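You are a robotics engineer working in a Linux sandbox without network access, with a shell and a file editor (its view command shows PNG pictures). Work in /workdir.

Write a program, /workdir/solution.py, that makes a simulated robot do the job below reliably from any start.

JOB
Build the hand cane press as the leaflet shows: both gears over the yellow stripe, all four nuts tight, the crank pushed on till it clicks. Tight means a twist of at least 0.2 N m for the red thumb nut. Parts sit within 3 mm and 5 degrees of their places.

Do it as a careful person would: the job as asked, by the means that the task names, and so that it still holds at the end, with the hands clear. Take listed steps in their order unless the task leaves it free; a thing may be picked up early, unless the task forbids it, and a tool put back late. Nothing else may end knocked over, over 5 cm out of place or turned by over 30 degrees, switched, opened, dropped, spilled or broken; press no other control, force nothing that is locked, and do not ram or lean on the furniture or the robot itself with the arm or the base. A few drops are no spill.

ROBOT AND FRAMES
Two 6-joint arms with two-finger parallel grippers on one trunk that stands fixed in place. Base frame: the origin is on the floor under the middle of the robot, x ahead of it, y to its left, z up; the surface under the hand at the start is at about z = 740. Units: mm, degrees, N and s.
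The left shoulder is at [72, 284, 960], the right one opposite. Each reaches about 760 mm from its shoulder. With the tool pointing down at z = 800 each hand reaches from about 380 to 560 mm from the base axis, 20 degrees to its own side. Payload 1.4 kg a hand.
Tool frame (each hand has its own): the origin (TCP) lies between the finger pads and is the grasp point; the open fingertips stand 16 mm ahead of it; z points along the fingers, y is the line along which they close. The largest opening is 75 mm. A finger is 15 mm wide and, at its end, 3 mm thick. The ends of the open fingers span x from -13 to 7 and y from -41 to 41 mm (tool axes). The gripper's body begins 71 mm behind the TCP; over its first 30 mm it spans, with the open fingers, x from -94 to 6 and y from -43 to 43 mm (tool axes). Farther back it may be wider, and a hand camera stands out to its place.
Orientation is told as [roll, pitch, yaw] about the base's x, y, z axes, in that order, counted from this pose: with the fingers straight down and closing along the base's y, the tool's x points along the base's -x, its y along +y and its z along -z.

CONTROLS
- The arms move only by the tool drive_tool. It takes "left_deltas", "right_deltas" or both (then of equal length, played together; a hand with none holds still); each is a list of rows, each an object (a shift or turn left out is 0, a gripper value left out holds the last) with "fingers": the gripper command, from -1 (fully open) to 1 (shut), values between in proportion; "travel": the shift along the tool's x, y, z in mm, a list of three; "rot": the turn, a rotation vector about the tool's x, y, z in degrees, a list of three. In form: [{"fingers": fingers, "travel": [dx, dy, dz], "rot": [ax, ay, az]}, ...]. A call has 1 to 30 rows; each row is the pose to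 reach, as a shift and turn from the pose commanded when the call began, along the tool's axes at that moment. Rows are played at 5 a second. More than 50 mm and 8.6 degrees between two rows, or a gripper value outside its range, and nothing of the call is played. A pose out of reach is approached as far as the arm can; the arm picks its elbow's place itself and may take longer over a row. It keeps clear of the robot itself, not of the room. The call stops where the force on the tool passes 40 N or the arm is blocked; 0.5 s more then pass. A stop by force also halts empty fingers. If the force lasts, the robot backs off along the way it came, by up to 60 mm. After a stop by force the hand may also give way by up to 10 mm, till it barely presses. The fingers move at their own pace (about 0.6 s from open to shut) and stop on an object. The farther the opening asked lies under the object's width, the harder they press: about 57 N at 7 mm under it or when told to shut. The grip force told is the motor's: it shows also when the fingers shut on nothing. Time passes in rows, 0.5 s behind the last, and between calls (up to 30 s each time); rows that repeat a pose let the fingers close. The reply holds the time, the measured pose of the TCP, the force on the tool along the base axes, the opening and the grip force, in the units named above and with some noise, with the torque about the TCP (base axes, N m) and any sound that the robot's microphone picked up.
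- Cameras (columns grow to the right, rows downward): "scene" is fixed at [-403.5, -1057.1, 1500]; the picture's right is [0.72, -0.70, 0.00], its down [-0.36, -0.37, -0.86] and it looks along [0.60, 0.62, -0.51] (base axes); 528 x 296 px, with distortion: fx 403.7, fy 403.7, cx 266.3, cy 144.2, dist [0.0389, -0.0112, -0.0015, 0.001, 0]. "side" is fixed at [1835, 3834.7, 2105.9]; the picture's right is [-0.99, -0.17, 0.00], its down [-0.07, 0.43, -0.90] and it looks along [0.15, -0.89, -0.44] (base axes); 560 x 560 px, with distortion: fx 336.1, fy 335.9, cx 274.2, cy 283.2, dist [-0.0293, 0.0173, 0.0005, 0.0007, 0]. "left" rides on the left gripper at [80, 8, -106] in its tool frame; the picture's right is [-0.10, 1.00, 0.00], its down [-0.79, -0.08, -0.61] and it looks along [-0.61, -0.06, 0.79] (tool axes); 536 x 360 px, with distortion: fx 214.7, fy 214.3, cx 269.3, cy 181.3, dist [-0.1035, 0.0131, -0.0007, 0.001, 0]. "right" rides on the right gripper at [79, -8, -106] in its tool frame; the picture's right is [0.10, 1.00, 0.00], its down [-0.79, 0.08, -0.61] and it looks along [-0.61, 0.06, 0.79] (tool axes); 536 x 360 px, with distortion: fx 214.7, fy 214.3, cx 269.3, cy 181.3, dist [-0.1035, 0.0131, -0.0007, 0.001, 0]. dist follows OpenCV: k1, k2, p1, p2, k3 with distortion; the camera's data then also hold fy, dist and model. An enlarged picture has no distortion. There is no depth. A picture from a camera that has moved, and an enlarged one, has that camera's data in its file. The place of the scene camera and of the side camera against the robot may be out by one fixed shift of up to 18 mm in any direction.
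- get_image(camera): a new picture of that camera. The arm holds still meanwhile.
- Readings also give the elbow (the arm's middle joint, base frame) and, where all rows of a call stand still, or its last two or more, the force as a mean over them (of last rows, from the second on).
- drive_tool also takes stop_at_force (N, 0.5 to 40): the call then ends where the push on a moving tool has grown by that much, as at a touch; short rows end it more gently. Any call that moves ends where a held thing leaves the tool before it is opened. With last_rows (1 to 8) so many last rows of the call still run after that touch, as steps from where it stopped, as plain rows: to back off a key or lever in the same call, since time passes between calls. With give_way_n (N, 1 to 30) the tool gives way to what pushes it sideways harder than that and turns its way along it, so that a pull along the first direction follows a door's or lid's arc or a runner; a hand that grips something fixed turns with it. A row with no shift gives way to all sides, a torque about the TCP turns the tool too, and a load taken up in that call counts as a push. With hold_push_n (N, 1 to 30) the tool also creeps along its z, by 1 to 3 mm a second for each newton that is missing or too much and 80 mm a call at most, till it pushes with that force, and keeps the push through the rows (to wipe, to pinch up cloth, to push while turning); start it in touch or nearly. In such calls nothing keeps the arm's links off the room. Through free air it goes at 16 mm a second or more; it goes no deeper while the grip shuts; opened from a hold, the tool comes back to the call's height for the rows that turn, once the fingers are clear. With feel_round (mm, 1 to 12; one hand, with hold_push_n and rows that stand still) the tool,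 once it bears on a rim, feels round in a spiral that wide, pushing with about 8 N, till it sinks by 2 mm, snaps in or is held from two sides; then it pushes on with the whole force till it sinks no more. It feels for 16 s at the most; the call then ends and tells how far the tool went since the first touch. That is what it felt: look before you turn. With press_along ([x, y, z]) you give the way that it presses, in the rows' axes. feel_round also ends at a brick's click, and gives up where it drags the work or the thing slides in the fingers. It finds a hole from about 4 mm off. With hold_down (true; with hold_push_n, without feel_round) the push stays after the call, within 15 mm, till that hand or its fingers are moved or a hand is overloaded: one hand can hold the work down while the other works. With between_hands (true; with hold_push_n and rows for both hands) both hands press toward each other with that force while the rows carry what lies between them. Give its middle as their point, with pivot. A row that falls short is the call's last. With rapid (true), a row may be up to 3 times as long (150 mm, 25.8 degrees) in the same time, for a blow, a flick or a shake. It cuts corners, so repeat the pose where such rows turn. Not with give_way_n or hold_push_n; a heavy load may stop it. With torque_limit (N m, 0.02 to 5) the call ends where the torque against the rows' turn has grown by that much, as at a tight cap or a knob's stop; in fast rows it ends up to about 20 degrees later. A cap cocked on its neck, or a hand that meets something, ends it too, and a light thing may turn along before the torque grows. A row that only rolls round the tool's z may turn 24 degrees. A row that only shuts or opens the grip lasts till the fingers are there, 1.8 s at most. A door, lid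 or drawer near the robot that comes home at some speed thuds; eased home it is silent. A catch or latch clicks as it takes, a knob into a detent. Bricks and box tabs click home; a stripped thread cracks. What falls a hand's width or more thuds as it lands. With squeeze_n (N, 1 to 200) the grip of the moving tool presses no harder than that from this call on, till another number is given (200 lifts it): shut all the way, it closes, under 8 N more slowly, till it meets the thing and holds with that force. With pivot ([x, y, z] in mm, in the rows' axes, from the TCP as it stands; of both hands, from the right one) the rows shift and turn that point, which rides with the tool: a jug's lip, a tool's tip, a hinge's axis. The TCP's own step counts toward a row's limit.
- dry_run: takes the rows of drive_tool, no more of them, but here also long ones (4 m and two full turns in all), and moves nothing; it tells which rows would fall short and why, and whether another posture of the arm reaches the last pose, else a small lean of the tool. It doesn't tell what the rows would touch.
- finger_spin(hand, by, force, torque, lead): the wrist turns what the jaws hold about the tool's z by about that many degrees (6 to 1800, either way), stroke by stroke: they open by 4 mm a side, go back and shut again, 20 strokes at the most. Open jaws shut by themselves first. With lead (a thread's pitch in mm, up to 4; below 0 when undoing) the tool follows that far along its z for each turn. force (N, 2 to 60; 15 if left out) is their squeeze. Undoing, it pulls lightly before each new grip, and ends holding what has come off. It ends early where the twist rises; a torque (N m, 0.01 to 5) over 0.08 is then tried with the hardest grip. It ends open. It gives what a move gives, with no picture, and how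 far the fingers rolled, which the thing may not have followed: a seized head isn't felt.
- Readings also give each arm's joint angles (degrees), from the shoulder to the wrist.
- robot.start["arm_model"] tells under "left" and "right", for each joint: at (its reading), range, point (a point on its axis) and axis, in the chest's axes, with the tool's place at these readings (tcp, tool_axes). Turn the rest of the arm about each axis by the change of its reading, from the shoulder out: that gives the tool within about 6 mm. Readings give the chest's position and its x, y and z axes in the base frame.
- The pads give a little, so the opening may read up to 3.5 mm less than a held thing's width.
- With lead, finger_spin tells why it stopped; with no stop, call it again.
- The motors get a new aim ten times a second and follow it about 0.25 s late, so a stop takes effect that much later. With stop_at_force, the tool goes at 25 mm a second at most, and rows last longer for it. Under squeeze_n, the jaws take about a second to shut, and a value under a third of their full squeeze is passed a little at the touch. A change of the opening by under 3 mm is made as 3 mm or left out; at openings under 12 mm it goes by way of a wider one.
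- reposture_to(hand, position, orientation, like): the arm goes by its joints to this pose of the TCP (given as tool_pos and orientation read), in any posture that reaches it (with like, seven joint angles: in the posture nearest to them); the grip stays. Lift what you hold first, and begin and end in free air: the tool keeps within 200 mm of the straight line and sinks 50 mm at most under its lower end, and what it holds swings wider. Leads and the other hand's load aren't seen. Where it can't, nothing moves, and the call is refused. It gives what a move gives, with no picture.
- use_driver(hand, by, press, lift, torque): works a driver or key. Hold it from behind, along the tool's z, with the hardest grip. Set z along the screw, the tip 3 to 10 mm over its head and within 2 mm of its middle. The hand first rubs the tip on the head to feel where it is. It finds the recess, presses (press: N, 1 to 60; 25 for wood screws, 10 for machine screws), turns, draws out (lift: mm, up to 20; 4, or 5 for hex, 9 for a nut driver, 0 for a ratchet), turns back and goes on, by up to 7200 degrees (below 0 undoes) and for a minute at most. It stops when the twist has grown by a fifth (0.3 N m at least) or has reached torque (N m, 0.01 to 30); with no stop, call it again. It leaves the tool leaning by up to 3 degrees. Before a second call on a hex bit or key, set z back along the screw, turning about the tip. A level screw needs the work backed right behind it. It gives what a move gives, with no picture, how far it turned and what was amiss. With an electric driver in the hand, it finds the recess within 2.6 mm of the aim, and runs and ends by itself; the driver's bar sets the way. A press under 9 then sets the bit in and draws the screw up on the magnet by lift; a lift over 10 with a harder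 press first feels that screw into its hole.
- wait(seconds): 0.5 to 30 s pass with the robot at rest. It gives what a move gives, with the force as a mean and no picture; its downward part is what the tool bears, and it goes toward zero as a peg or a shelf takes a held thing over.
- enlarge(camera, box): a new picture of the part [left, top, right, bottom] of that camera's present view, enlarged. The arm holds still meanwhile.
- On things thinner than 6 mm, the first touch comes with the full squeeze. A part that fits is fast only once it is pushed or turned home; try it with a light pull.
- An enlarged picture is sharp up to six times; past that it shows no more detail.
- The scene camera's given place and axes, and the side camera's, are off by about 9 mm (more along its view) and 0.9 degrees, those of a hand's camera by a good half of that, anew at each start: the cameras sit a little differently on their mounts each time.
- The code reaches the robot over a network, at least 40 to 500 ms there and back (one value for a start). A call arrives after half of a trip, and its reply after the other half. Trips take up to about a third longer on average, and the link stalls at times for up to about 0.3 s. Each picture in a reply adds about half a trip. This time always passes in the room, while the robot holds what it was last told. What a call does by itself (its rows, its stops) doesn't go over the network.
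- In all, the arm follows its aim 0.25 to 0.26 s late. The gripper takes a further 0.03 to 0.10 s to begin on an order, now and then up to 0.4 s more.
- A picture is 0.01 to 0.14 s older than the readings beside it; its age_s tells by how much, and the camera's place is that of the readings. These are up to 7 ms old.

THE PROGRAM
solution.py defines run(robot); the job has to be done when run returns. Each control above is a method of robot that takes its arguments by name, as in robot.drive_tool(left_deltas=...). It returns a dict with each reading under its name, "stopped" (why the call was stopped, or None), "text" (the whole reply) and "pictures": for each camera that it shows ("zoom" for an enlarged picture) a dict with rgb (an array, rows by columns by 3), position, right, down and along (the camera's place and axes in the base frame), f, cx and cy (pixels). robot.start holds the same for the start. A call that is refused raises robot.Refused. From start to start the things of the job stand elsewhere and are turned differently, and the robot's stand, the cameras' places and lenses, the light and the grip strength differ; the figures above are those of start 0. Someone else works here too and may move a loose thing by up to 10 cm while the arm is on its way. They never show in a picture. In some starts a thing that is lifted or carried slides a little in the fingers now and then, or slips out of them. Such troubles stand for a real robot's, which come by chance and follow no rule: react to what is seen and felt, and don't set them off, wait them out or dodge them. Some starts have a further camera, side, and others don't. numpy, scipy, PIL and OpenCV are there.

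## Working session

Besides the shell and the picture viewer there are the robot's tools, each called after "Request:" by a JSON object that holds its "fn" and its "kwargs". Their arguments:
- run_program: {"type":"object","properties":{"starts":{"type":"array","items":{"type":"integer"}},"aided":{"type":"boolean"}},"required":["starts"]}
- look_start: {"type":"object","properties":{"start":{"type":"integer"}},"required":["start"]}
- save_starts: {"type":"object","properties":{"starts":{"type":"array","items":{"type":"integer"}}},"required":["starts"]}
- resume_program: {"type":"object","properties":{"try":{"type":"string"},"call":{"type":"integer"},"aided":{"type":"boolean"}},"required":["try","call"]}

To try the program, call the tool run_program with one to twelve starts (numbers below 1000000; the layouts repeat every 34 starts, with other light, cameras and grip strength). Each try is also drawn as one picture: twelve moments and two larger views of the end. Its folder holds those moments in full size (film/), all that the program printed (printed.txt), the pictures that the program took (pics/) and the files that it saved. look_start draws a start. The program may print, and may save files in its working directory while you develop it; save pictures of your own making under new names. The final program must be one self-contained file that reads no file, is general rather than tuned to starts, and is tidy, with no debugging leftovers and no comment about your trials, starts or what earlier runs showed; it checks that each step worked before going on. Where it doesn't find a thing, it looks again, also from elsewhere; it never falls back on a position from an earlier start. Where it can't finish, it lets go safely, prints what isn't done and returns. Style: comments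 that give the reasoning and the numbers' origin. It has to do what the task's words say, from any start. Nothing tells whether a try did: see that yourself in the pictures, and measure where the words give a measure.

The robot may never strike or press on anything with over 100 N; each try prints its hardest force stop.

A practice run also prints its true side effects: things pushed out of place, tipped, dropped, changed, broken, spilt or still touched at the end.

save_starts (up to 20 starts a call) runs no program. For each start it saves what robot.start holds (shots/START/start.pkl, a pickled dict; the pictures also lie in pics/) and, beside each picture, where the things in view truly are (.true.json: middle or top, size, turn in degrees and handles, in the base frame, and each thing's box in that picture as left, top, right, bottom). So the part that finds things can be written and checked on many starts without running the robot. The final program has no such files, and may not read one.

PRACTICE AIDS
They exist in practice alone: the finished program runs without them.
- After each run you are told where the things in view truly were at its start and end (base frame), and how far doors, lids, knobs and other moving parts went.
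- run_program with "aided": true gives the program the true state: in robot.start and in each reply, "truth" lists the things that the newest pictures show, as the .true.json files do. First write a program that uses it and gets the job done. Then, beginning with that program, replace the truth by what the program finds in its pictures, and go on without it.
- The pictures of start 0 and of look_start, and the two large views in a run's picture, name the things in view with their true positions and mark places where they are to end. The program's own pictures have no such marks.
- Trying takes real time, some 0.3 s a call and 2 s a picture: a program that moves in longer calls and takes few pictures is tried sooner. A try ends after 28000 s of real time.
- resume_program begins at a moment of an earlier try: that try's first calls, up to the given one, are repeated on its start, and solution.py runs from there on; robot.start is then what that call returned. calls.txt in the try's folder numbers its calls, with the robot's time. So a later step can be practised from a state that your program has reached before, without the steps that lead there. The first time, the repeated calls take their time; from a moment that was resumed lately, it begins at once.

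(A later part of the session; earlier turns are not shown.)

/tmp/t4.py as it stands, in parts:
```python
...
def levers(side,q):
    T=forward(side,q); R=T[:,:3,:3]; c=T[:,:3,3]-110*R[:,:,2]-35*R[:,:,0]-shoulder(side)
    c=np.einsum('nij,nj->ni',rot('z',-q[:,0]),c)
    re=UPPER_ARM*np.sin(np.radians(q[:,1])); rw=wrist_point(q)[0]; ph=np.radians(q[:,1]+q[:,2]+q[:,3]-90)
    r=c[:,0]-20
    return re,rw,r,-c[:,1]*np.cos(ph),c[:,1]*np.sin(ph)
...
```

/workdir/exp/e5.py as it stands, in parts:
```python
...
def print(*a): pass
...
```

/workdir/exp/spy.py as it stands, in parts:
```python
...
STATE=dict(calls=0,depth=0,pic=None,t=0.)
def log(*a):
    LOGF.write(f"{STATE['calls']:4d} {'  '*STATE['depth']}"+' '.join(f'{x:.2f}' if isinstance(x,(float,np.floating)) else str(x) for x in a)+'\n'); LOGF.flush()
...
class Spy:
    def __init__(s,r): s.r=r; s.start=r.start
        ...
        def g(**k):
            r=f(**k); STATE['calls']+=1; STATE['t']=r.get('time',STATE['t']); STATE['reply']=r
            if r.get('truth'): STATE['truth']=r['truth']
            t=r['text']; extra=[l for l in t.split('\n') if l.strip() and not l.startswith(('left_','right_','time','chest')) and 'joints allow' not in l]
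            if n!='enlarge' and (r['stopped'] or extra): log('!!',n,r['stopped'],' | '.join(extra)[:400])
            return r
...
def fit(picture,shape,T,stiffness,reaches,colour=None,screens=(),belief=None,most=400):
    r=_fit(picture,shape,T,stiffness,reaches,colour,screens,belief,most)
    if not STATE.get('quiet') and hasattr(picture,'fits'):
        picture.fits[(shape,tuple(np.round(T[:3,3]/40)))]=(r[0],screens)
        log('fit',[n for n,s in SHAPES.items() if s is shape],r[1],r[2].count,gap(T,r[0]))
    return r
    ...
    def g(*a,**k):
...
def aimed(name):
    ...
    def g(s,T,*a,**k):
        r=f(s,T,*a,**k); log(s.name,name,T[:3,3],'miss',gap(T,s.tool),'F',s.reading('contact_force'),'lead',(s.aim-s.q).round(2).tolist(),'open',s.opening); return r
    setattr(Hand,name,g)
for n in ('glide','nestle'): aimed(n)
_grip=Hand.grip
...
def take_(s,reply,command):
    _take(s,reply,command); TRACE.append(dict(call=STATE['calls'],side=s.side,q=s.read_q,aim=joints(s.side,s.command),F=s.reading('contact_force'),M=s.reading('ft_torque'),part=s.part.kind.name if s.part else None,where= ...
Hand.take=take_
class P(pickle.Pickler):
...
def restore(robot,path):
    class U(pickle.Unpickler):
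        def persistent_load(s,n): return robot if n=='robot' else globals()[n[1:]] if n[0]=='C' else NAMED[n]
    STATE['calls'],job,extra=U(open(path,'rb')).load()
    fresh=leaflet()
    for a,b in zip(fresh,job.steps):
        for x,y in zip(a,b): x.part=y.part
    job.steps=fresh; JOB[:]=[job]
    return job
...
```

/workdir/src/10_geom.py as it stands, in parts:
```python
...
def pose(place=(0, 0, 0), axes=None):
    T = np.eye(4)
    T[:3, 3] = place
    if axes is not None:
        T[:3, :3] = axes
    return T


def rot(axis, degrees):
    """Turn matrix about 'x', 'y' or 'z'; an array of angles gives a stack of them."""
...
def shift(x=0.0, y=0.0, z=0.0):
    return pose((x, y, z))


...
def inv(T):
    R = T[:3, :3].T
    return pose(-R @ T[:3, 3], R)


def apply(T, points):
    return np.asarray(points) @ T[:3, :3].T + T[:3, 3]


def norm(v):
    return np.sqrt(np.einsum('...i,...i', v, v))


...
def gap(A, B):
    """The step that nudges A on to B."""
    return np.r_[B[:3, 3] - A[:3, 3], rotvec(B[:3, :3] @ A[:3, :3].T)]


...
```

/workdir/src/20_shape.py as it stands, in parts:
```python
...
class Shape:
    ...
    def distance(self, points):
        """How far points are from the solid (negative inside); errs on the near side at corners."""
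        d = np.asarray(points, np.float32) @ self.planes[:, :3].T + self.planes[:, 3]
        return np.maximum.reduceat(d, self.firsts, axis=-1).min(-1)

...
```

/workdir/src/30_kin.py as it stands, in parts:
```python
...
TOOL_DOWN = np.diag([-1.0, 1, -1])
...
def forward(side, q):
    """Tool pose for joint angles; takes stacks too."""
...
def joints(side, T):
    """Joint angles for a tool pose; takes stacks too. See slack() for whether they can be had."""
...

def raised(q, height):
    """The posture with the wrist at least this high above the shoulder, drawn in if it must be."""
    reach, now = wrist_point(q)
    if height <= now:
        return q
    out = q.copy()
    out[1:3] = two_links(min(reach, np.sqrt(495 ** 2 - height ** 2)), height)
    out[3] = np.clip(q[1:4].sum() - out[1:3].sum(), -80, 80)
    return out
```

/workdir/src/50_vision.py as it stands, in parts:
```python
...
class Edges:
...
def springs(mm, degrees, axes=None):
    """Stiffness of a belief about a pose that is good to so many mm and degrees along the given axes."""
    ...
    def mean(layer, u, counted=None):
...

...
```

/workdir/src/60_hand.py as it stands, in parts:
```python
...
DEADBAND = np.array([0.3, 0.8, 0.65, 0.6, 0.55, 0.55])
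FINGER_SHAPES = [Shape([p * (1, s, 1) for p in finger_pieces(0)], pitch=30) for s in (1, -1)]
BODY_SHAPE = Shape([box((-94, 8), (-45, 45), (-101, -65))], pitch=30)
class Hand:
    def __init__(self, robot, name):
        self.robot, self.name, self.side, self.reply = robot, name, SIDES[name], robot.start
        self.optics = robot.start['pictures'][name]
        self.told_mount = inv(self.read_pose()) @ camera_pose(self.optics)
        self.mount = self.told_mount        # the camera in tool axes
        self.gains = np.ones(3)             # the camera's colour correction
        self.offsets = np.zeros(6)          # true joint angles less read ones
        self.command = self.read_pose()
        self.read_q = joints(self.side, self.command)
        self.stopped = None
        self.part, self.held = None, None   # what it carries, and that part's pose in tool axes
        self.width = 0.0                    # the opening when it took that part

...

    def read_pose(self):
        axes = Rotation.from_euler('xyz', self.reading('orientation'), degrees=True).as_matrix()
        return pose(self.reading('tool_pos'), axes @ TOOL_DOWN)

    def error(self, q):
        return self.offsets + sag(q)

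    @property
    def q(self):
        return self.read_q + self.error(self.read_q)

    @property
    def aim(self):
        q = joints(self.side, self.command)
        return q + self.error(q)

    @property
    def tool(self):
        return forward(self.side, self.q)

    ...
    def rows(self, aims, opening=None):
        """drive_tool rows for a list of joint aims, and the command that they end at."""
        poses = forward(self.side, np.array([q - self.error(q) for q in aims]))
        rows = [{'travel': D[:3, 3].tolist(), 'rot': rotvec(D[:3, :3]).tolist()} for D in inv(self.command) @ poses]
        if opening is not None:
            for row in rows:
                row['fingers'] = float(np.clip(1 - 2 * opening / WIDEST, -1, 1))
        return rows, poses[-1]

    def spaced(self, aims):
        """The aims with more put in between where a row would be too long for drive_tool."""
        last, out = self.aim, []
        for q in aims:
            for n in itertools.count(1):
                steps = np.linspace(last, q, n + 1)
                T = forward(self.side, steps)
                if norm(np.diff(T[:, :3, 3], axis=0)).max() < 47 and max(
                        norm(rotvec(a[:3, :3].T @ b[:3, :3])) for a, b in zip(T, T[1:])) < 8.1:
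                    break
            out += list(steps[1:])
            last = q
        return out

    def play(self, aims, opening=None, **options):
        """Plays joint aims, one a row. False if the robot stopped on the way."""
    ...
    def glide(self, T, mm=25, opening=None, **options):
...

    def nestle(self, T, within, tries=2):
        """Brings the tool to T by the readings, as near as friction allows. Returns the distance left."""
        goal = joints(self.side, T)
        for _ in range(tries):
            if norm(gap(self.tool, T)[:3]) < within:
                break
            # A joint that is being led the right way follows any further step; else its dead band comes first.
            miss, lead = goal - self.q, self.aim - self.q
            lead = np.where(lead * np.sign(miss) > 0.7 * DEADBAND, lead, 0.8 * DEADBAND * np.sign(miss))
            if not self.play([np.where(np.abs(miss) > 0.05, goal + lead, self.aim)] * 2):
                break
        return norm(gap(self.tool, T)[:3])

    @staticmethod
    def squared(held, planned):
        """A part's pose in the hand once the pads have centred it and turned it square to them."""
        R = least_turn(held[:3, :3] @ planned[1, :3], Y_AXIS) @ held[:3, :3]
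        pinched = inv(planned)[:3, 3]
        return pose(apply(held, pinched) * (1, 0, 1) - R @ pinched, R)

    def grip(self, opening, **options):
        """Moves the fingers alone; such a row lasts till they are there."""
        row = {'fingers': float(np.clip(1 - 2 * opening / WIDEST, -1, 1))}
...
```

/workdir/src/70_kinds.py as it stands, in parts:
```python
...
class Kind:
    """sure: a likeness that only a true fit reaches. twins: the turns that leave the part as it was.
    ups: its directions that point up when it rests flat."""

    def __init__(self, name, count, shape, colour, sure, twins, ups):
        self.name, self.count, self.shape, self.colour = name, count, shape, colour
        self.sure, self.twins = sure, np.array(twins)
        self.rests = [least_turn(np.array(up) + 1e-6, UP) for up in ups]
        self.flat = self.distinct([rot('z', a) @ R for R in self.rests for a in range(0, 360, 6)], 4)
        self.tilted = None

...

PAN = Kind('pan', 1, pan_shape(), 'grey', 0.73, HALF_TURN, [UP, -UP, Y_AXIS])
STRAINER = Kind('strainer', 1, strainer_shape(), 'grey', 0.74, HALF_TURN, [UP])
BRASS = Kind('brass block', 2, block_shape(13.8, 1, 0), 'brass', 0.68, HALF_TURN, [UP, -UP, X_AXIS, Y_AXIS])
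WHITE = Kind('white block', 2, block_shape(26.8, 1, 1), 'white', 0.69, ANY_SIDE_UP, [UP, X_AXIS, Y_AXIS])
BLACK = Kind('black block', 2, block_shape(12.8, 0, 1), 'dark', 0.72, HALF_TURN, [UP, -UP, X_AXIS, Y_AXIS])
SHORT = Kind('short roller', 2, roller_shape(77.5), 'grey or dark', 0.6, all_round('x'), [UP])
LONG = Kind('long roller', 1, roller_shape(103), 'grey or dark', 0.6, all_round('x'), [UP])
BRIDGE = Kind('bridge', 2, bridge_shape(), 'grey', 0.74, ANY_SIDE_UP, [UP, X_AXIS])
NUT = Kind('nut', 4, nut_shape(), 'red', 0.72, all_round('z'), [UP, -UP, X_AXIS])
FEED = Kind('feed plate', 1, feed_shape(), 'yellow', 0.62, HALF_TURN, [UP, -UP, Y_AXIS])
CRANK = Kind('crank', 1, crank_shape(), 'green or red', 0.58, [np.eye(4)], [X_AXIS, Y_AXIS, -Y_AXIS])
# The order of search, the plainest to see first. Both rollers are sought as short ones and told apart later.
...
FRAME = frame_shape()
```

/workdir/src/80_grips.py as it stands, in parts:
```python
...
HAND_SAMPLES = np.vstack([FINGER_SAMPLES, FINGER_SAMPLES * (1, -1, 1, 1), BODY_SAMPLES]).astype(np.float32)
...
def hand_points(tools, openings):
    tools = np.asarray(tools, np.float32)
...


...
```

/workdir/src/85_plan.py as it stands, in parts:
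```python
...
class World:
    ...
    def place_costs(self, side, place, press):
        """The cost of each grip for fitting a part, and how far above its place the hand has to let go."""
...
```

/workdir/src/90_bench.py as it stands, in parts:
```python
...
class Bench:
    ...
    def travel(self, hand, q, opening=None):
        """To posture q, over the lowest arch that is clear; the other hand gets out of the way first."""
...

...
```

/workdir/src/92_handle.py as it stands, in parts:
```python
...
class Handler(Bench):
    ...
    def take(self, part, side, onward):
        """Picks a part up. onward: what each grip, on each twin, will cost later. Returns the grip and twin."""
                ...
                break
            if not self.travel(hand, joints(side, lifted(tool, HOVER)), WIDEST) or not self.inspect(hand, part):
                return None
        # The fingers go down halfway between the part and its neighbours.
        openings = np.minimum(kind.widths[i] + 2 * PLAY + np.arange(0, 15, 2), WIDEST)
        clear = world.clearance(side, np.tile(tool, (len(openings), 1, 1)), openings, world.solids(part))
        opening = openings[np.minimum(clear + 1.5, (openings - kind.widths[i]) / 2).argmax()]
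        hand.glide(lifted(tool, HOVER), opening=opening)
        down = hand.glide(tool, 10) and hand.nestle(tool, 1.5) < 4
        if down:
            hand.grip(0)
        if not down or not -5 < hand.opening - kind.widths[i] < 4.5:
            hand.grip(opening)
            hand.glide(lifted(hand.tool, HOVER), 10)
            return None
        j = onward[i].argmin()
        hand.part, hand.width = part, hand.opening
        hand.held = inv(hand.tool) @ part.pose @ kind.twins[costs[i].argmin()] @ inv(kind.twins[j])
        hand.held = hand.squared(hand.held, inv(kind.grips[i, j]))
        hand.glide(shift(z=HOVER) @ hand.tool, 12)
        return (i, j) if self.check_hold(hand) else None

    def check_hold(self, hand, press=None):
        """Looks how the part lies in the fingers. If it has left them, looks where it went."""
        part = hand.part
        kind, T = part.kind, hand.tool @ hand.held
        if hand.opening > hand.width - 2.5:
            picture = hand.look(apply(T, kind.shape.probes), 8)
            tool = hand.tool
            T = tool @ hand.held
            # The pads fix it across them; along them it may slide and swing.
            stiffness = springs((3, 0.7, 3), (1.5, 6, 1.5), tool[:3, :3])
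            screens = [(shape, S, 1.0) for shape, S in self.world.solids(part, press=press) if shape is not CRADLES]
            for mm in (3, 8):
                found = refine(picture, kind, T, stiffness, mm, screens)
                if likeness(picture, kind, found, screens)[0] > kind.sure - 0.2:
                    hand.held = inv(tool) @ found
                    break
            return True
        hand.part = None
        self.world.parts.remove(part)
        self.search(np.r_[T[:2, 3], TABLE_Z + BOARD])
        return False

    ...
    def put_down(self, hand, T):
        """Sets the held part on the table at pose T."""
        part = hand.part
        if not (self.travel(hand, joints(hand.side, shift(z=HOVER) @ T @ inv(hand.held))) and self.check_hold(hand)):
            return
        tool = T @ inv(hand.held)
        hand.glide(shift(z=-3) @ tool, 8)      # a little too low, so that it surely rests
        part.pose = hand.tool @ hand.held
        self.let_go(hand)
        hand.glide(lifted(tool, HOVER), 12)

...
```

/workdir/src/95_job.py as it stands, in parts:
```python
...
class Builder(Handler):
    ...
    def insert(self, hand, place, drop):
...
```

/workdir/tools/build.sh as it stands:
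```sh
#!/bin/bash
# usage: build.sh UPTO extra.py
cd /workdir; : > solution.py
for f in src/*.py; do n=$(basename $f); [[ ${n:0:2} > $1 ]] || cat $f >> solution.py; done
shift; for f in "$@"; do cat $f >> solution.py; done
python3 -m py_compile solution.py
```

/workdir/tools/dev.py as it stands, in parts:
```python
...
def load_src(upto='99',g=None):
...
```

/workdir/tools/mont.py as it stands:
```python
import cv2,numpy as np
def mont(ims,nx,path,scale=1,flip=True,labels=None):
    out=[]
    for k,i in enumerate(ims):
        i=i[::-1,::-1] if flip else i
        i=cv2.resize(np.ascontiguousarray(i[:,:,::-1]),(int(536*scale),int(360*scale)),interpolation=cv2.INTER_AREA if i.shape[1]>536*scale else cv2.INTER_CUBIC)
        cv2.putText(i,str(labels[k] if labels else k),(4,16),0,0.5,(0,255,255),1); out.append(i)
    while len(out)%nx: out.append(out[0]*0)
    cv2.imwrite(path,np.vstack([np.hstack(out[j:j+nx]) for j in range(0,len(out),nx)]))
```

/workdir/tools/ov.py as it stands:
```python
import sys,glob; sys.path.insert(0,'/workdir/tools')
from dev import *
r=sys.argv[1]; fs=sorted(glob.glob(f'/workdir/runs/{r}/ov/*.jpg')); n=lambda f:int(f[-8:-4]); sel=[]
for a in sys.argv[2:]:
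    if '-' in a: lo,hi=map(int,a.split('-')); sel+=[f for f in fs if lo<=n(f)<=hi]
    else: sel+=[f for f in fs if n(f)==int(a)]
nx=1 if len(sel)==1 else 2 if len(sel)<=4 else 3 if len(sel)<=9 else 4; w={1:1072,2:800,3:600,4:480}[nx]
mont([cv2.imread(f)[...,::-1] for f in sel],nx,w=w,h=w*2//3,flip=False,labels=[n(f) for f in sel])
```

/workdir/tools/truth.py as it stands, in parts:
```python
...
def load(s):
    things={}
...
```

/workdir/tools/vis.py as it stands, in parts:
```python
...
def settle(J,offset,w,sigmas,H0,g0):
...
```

View /workdir/view/a.png

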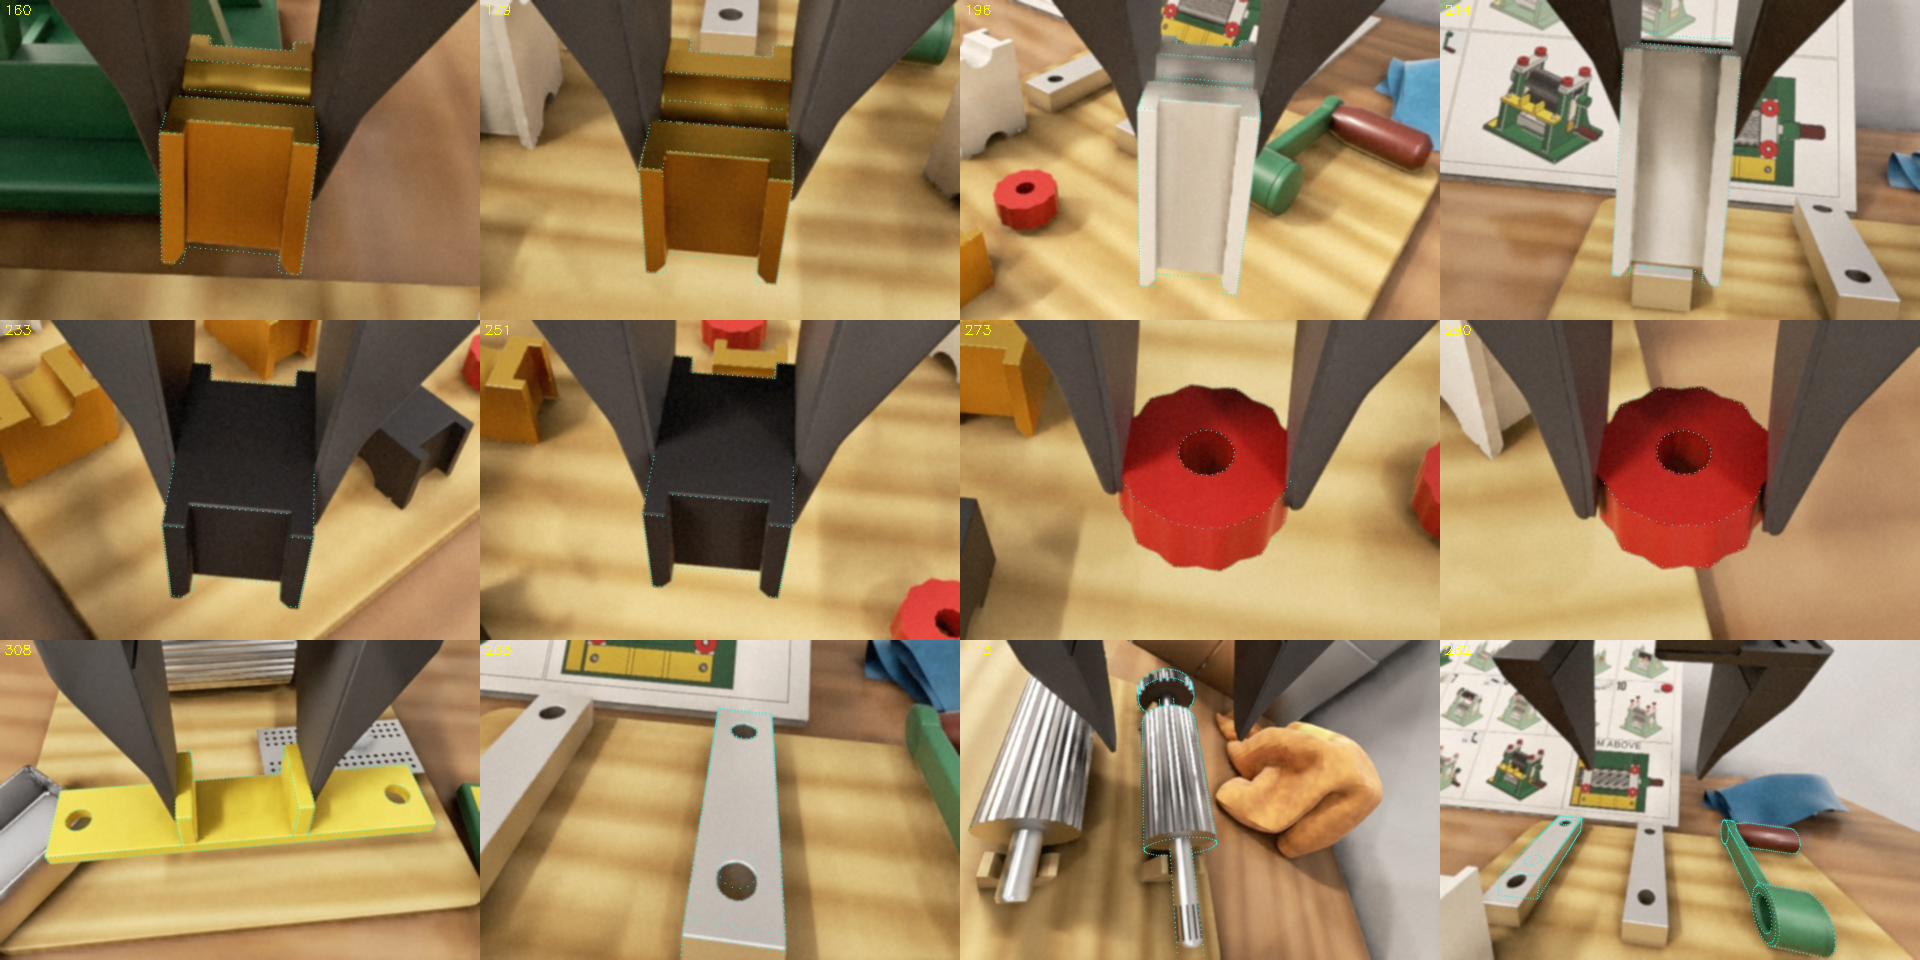

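```bash
cd /workdir; python3 - <<'E'
p='/workdir/src/30_kin.py'; s=open(p).read()
s=s.replace('''def raised(''','''def levers(side, q, point):
    """How many mm a point (tool axes) rises for each degree of each joint; takes stacks too."""
    T = forward(side, q[..., None, :] + np.vstack([np.zeros(6), 0.1 * np.eye(6)]))
    z = T[..., 2, :3] @ point + T[..., 2, 3]
    return (z[..., 1:] - z[..., :1]) / 0.1


def raised(''')
open(p,'w').write(s)
p='/workdir/src/60_hand.py'; s=open(p).read()
a=s.index("    def nestle(self"); b=s.index("    @staticmethod\n    def squared")
s=s[:a]+'''    def settle(self, T, within=1.0, tries=3, fading=FADING):
        """Brings the tool to rest at T by the readings, as near as friction allows. Returns the distance left."""
        q = joints(self.side, T)
        for _ in range(tries):
            if norm(gap(self.tool, T)[:3]) < within or not self.play([q + k * SHAKE for k in fading]):
                break
            self.bias = np.clip(self.bias + 0.6 * (q - self.q), -2, 2)
        return norm(gap(self.tool, T)[:3])

'''+s[b:]
s=s.replace('''FINGER_SHAPES =''','''# Shaking the aim to and fro, less each row, leaves the joints in the middle of their dead bands.
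# The signs make the joints' effects on the tool partly cancel.
SHAKE = DEADBAND * (1, 1, -1, -1, 1, 1)
FADING = (2.5, -2.2, 1.9, -1.6, 1.3, -1.0, 0.7, 0.0)
GIVE = np.degrees(1 / np.array([80, 80, 80, 10, 10, 10.0]))      # degrees that a joint yields for each N m
FINGER_SHAPES =''')
s=s.replace("        self.command = self.read_pose()\n","        self.bias = np.zeros(6)             # what the aims must lead by at rest, beyond the load's share\n        self.weight = 0.0                   # of the load, in N\n        self.command = self.read_pose()\n",1)
s=s.replace('''    @property
    def aim(self):
        q = joints(self.side, self.command)
        return q + self.error(q)
''','''    def droop(self, q):
        """How far the motors' aim has to lie beyond posture q to bear the load there."""
        if not self.weight:
            return self.bias
        return self.bias + GIVE * np.degrees(self.weight * levers(self.side, q, self.held[:3, 3]) / 1000)
''')
s=s.replace("q - self.error(q) for","q - self.error(q) + self.droop(q) for")
s=s.replace('''        last, out = self.aim, []
''','''        last = joints(self.side, self.command)
        last, out = last + self.error(last) - self.droop(last), []
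''')
open(p,'w').write(s)
p='/workdir/src/92_handle.py'; s=open(p).read()
s=s.replace("hand.nestle(tool, 1.5) < 4","hand.settle(tool, 2.5, 2) < 4")
s=s.replace("hand.part, hand.width = part, hand.opening","hand.part, hand.width, hand.weight = part, hand.opening, kind.weight")
s=s.replace("        hand.part = None\n","        hand.part, hand.weight = None, 0.0\n")
s=s.replace("        hand.glide(shift(z=-3) @ tool, 8) ","        hand.glide(shift(z=3) @ tool, 10)\n        hand.weight = 0.0\n        hand.glide(shift(z=-3) @ tool) ")
open(p,'w').write(s)
p='/workdir/src/70_kinds.py'; s=open(p).read()
s=s.replace("def __init__(self, name, count, shape,","def __init__(self, name, count, weight, shape,").replace("self.name, self.count, self.shape, self.colour = name, count, shape, colour","self.name, self.count, self.weight, self.shape, self.colour = name, count, weight, shape, colour")
for n,w in (("'pan', 1",0.6),("'strainer', 1",0.5),("'brass block', 2",1.7),("'white block', 2",0.5),("'black block', 2",0.3),("'short roller', 2",5.5),("'long roller', 1",5.8),("'bridge', 2",0.7),("'nut', 4",0.2),("'feed plate', 1",0.3),("'crank', 1",1.0)):
    s=s.replace(f"Kind({n},",f"Kind({n}, {w},")
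s=s.replace('"""sure: a likeness','"""weight: in N. sure: a likeness')
open(p,'w').write(s)
p='/workdir/exp/spy.py'; s=open(p).read()
s=s.replace("'lead',(s.aim-s.q).round(2).tolist(),","").replace("('glide','nestle')","('glide','settle')")
s=s.replace("    job.steps=fresh;","    for h in job.hands.values():\n        for k,v in dict(bias=np.zeros(6),weight=0.).items(): h.__dict__.setdefault(k,v)\n        h.__dict__.pop('droop',None)\n    job.steps=fresh;")
s=s.replace("tag=STATE.get('tag'))","tag=STATE.get('tag'),true=s.q,bias=s.bias.copy(),held=s.held)")
open(p,'w').write(s)
E
cat > exp/r3.py <<'E'
PAT=dict(A=FADING,B=(2,-1.8,1.6,-1.4,1.2,-1,.8,-.6,0),C=[*(np.linspace(2.6,.6,16)*np.tile((1,-1),8)),0],D=[*np.repeat(np.linspace(2,.6,8)*np.tile((1,-1),4),2),0],E=[*(np.linspace(4,.8,10)*np.tile((1,-1),5)),0])
def friction(job,hand,T,pats):
    q0=joints(hand.side,T); job.travel(hand,q0); rng=np.random.default_rng(0)
    for n in pats:
        E=[];Q=[]
        for k in range(6):
            G=shift(*rng.normal(0,1.5,3))@T; q=joints(hand.side,G); STATE['tag']=(n,q)
            hand.play([q+k*SHAKE for k in PAT[n]]); E.append(gap(G,hand.tool)[:3]); Q.append(hand.q-q)
        log('PAT',n,'mean',np.mean(E,0),'sd',np.std(E,0).round(2).tolist(),'q',np.mean(Q,0).round(2).tolist(),np.std(Q,0).round(2).tolist())
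    STATE['tag']=None
@guarded
def run(robot):
    job=restore(robot,'/workdir/runs/015_start2/ck/near.pkl'); w=job.world
    place=job.steps[2][1]; T=w.press@shift(z=200)@place.pose
    hand=job.hands[1]; friction(job,hand,pose(T[:3,3],rot('z',-10)@rot('y',-35)@TOOL_DOWN),'ABCDE')
    part=[p for p in w.parts if p.kind is SHORT][0]; place=job.steps[3][0]
    for k in range(3):
        if job.take(part,1,w.place_costs(1,place,w.press)[0]): break
    friction(job,hand,shift(z=30)@hand.tool,'AC')
    friction(job,hand,w.press@shift(z=160)@place.pose@inv(hand.held),'ACD')
E
tools/build.sh 99 exp/spy.py exp/r3.py
```

```text
(no output)
```

Request:
{"fn": "resume_program", "kwargs": {"try": "015_start2", "call": 112}}

```text
start 2: the program ran to its end; ended at 396 s after 74 calls; force stops 0; side effects: cp low roller is still touched; picture: runs/018_start2/film.png
truly, at the start (base frame, mm): short-shafted roller middle [599.0, 357.0, 780.0], turned -115.0 degrees; hand press frame middle [613.0, 90.0, 831.0], turned -90.0 degrees; long-shafted roller middle [690.0, 363.0, 780.0], turned -117.0 degrees; juice pan middle [428.0, 442.0, 761.0], turned 150.0 degrees; pulp strainer middle [536.0, 264.0, 758.0], turned -78.0 degrees; feed plate middle [447.0, 317.0, 760.0], turned -78.0 degrees; brass bearing block middle [509.0, -67.0, 762.0], turned -2.0 degrees; white spacer block middle [581.0, -80.0, 775.0], turned -90.0 degrees; black top block middle [412.0, -72.0, 761.0], turned 46.0 degrees; clamp bridge middle [664.0, -80.0, 755.0], turned -90.0 degrees; brass bearing block middle [506.0, -155.0, 762.0], turned -90.0 degrees; white spacer block middle [555.0, -246.0, 775.0], turned 122.0 degrees; black top block middle [431.0, -155.0,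 761.0], turned -90.0 degrees; clamp bridge middle [664.0, -155.0, 755.0], turned -90.0 degrees; red thumb nut middle [431.0, -217.0, 756.0], turned -90.0 degrees; red thumb nut middle [438.0, -298.0, 751.0], turned 145.0 degrees
truly, at the end (base frame, mm): short-shafted roller middle [441.0, 92.0, 969.0], turned 0.0 degrees; hand press frame middle [441.0, 89.0, 831.0], turned -89.0 degrees; long-shafted roller middle [690.0, 364.0, 780.0], turned -165.0 degrees; juice pan middle [428.0, 443.0, 761.0], turned 150.0 degrees; pulp strainer middle [536.0, 264.0, 758.0], turned -78.0 degrees; feed plate middle [447.0, 317.0, 760.0], turned -78.0 degrees; brass bearing block middle [509.0, -67.0, 762.0], turned -2.0 degrees; white spacer block middle [581.0, -80.0, 775.0], turned -90.0 degrees; black top block middle [412.0, -72.0, 761.0], turned 46.0 degrees; clamp bridge middle [664.0, -80.0, 755.0], turned -90.0 degrees; brass bearing block middle [506.0, -155.0, 762.0], turned -90.0 degrees; white spacer block middle [555.0, -246.0, 775.0], turned 122.0 degrees; black top block middle [431.0, -155.0, 761.0], turned -90.0 degrees; clamp bridge middle [664.0, -155.0, 755.0], turned -90.0 degrees; red thumb nut middle [431.0, -217.0, 756.0], turned -90.0 degrees; red thumb nut middle [438.0, -298.0, 751.0], turned 145.0 degrees
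```

```bash
cd /workdir; grep -E "PAT|glide|settle|!!|rror" runs/018_start2/log.txt | cut -c1-190
```

```text
 120 PAT A mean [-0.2  0.8 -1.7] sd [0.98, 0.37, 0.69] q [0.17, 0.12, 0.16, -0.04, 0.23, 0.14] [0.07, 0.13, 0.21, 0.17, 0.12, 0.1]
 126 PAT B mean [ 0.   0.  -1.5] sd [1.15, 0.76, 1.31] q [0.08, 0.23, -0.03, 0.06, 0.16, -0.06] [0.09, 0.16, 0.37, 0.2, 0.03, 0.06]
 132 PAT C mean [-0.2  0.6 -1.9] sd [0.29, 0.68, 0.79] q [0.15, 0.17, 0.1, 0.02, 0.24, 0.14] [0.09, 0.11, 0.15, 0.15, 0.04, 0.09]
 138 PAT D mean [ 0.2  0.2 -1.9] sd [0.98, 0.93, 0.63] q [0.14, 0.24, 0.05, -0.04, 0.26, 0.03] [0.13, 0.14, 0.17, 0.13, 0.13, 0.11]
 144 PAT E mean [ 0.1  0.6 -1.2] sd [0.57, 0.73, 0.59] q [0.1, 0.19, -0.06, 0.13, 0.07, 0.07] [0.12, 0.17, 0.22, 0.17, 0.12, 0.14]
 148   left glide [576.1 354.8 841.7] miss [-1.5 -0.5 -2.1  0.4  0.1 -0.3] F [11.1  2.1 -1.3] open 65.70
 149   left glide [595.  358.7 784.9] miss [ 1.6  2.4 -0.1  0.3 -0.1  0.2] F [-9.2 -2.6  1.2] open 65.70
 151   left settle [595.  358.7 784.9] miss [ 1.3  0.3 -0.9 -0.  -0.2  0. ] F [ 2.3  0.4 -0.3] open 65.70
 153   left glide [594.2 358.8 843.2] miss [-0.5 -0.4 -0.7  0.  -0.1 -0.1] F [ 1.1  0.2 -7.9] open 49.60
 161 PAT A mean [ 1.5 -0.4  1.9] sd [0.88, 0.91, 1.43] q [0.01, -0.01, -0.31, 0.0, 0.22, -0.01] [0.09, 0.1, 0.23, 0.1, 0.04, 0.06]
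 167 PAT C mean [ 0.5 -1.1  1.4] sd [0.85, 0.43, 1.26] q [-0.07, -0.06, -0.17, 0.1, 0.16, -0.15] [0.05, 0.08, 0.22, 0.19, 0.06, 0.12]
 174 PAT A mean [ 0.9 -1.6  2.9] sd [1.02, 0.4, 0.73] q [-0.03, -0.09, -0.37, -0.0, 0.22, -0.02] [0.11, 0.14, 0.26, 0.2, 0.13, 0.11]
 180 PAT C mean [ 0.7 -1.5  4. ] sd [0.96, 0.57, 0.81] q [-0.04, -0.22, -0.46, 0.19, 0.19, -0.04] [0.06, 0.2, 0.25, 0.2, 0.05, 0.07]
 186 PAT D mean [-0.2 -1.2  2.8] sd [0.57, 0.55, 1.09] q [-0.05, -0.31, -0.12, 0.0, 0.25, -0.18] [0.07, 0.11, 0.26, 0.27, 0.14, 0.09]
```

```bash
cd /workdir; cat >> tools/dev.py <<'E'
def shot(g,run,n):
    d=pickle.load(open(f'/workdir/runs/{run}/ov/{n:04d}.pkl','rb')); d['pic']['rgb']=cv2.imdecode(d['pic']['rgb'],1); tool=d['tool']; half=d['opening']/2
    p=g['Picture'](d['pic'],d['camera'],[(g['FINGER_SHAPES'][0],tool@g['shift'](y=half),1.),(g['FINGER_SHAPES'][1],tool@g['shift'](y=-half),1.),(g['BODY_SHAPE'],tool,3.)],d['gains'])
    p.d=d
    return p
E
cat > /tmp/c.py <<'E'
import sys; sys.path.insert(0,'/workdir/tools')
from dev import *
load_src('85',globals())
for n in (267,330,169,147,454):
    p=shot(globals(),'016_start2',n); F=fit(p,FRAME,p.d['press'],springs(5,.8),(14,9,6,4,3),'green',most=700)[0]
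    L=inv(F)@p.d['tool']; P=hand_points(L[None],p.d['opening'])[0]; d=FRAME.distance(P); k=np.argsort(d)[:3]
    print(n,'tcp',L[:3,3],'z',L[:3,2].round(2).tolist(),[(round(float(d[i]),1),HAND_SAMPLES[i,:3].round().tolist(),P[i].round().tolist()) for i in k[:2]])
    S=np.array([(x,y,181.5) for x in (64,-64) for y in (30,-30)]); print('  studs in tool',apply(inv(L),S).round().tolist())
E
python3 /tmp/c.py; python3 tools/ov.py 016_start2 267 330 169 454
```

```text
267 tcp [ 64.39  -6.74 121.22] z [-0.03, 0.49, -0.87] [(4.6, [6.0, 0.0, -3.0], [52.0, -14.0, 121.0]), (4.6, [7.0, 0.0, -7.0], [52.0, -16.0, 125.0])]
  studs in tool [[-62.0, 1.0, -35.0], [-9.0, 2.0, -64.0], [-62.0, 129.0, -31.0], [-10.0, 130.0, -60.0]]
330 tcp [-64.97  -8.15 110.36] z [-0.0, 0.76, -0.65] [(4.1, [6.0, -0.0, -3.0], [-52.0, -14.0, 107.0]), (4.3, [7.0, -0.0, -7.0], [-52.0, -18.0, 110.0])]
  studs in tool [[-80.0, -128.0, -17.0], [-41.0, -128.0, -63.0], [-79.0, -0.0, -17.0], [-40.0, -0.0, -63.0]]
169 tcp [-45.63  -0.71  43.64] z [0.04, -0.03, -1.0] [(0.6, [7.0, -14.0, -65.0], [-56.0, -42.0, 109.0]), (0.8, [7.0, -5.0, -65.0], [-56.0, -33.0, 109.0])]
  studs in tool [[-114.0, 28.0, -135.0], [-115.0, -31.0, -133.0], [14.0, 26.0, -139.0], [13.0, -34.0, -137.0]]
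147 tcp [-45.92  -0.88  43.33] z [0.03, -0.03, -1.0] [(0.6, [7.0, -14.0, -65.0], [-56.0, -42.0, 109.0]), (0.7, [7.0, -5.0, -65.0], [-56.0, -33.0, 109.0])]
  studs in tool [[-114.0, 29.0, -136.0], [-115.0, -31.0, -134.0], [14.0, 26.0, -140.0], [13.0, -34.0, -138.0]]
454 tcp [-14.58  -5.68  82.24] z [0.32, 0.49, -0.81] [(4.9, [-95.0, 5.0, -65.0], [55.0, -29.0, 175.0]), (7.8, [-95.0, 13.0, -65.0], [56.0, -22.0, 179.0])]
  studs in tool [[-94.0, 83.0, -38.0], [-105.0, 32.0, -68.0], [27.0, 81.0, -79.0], [16.0, 30.0, -108.0]]
```

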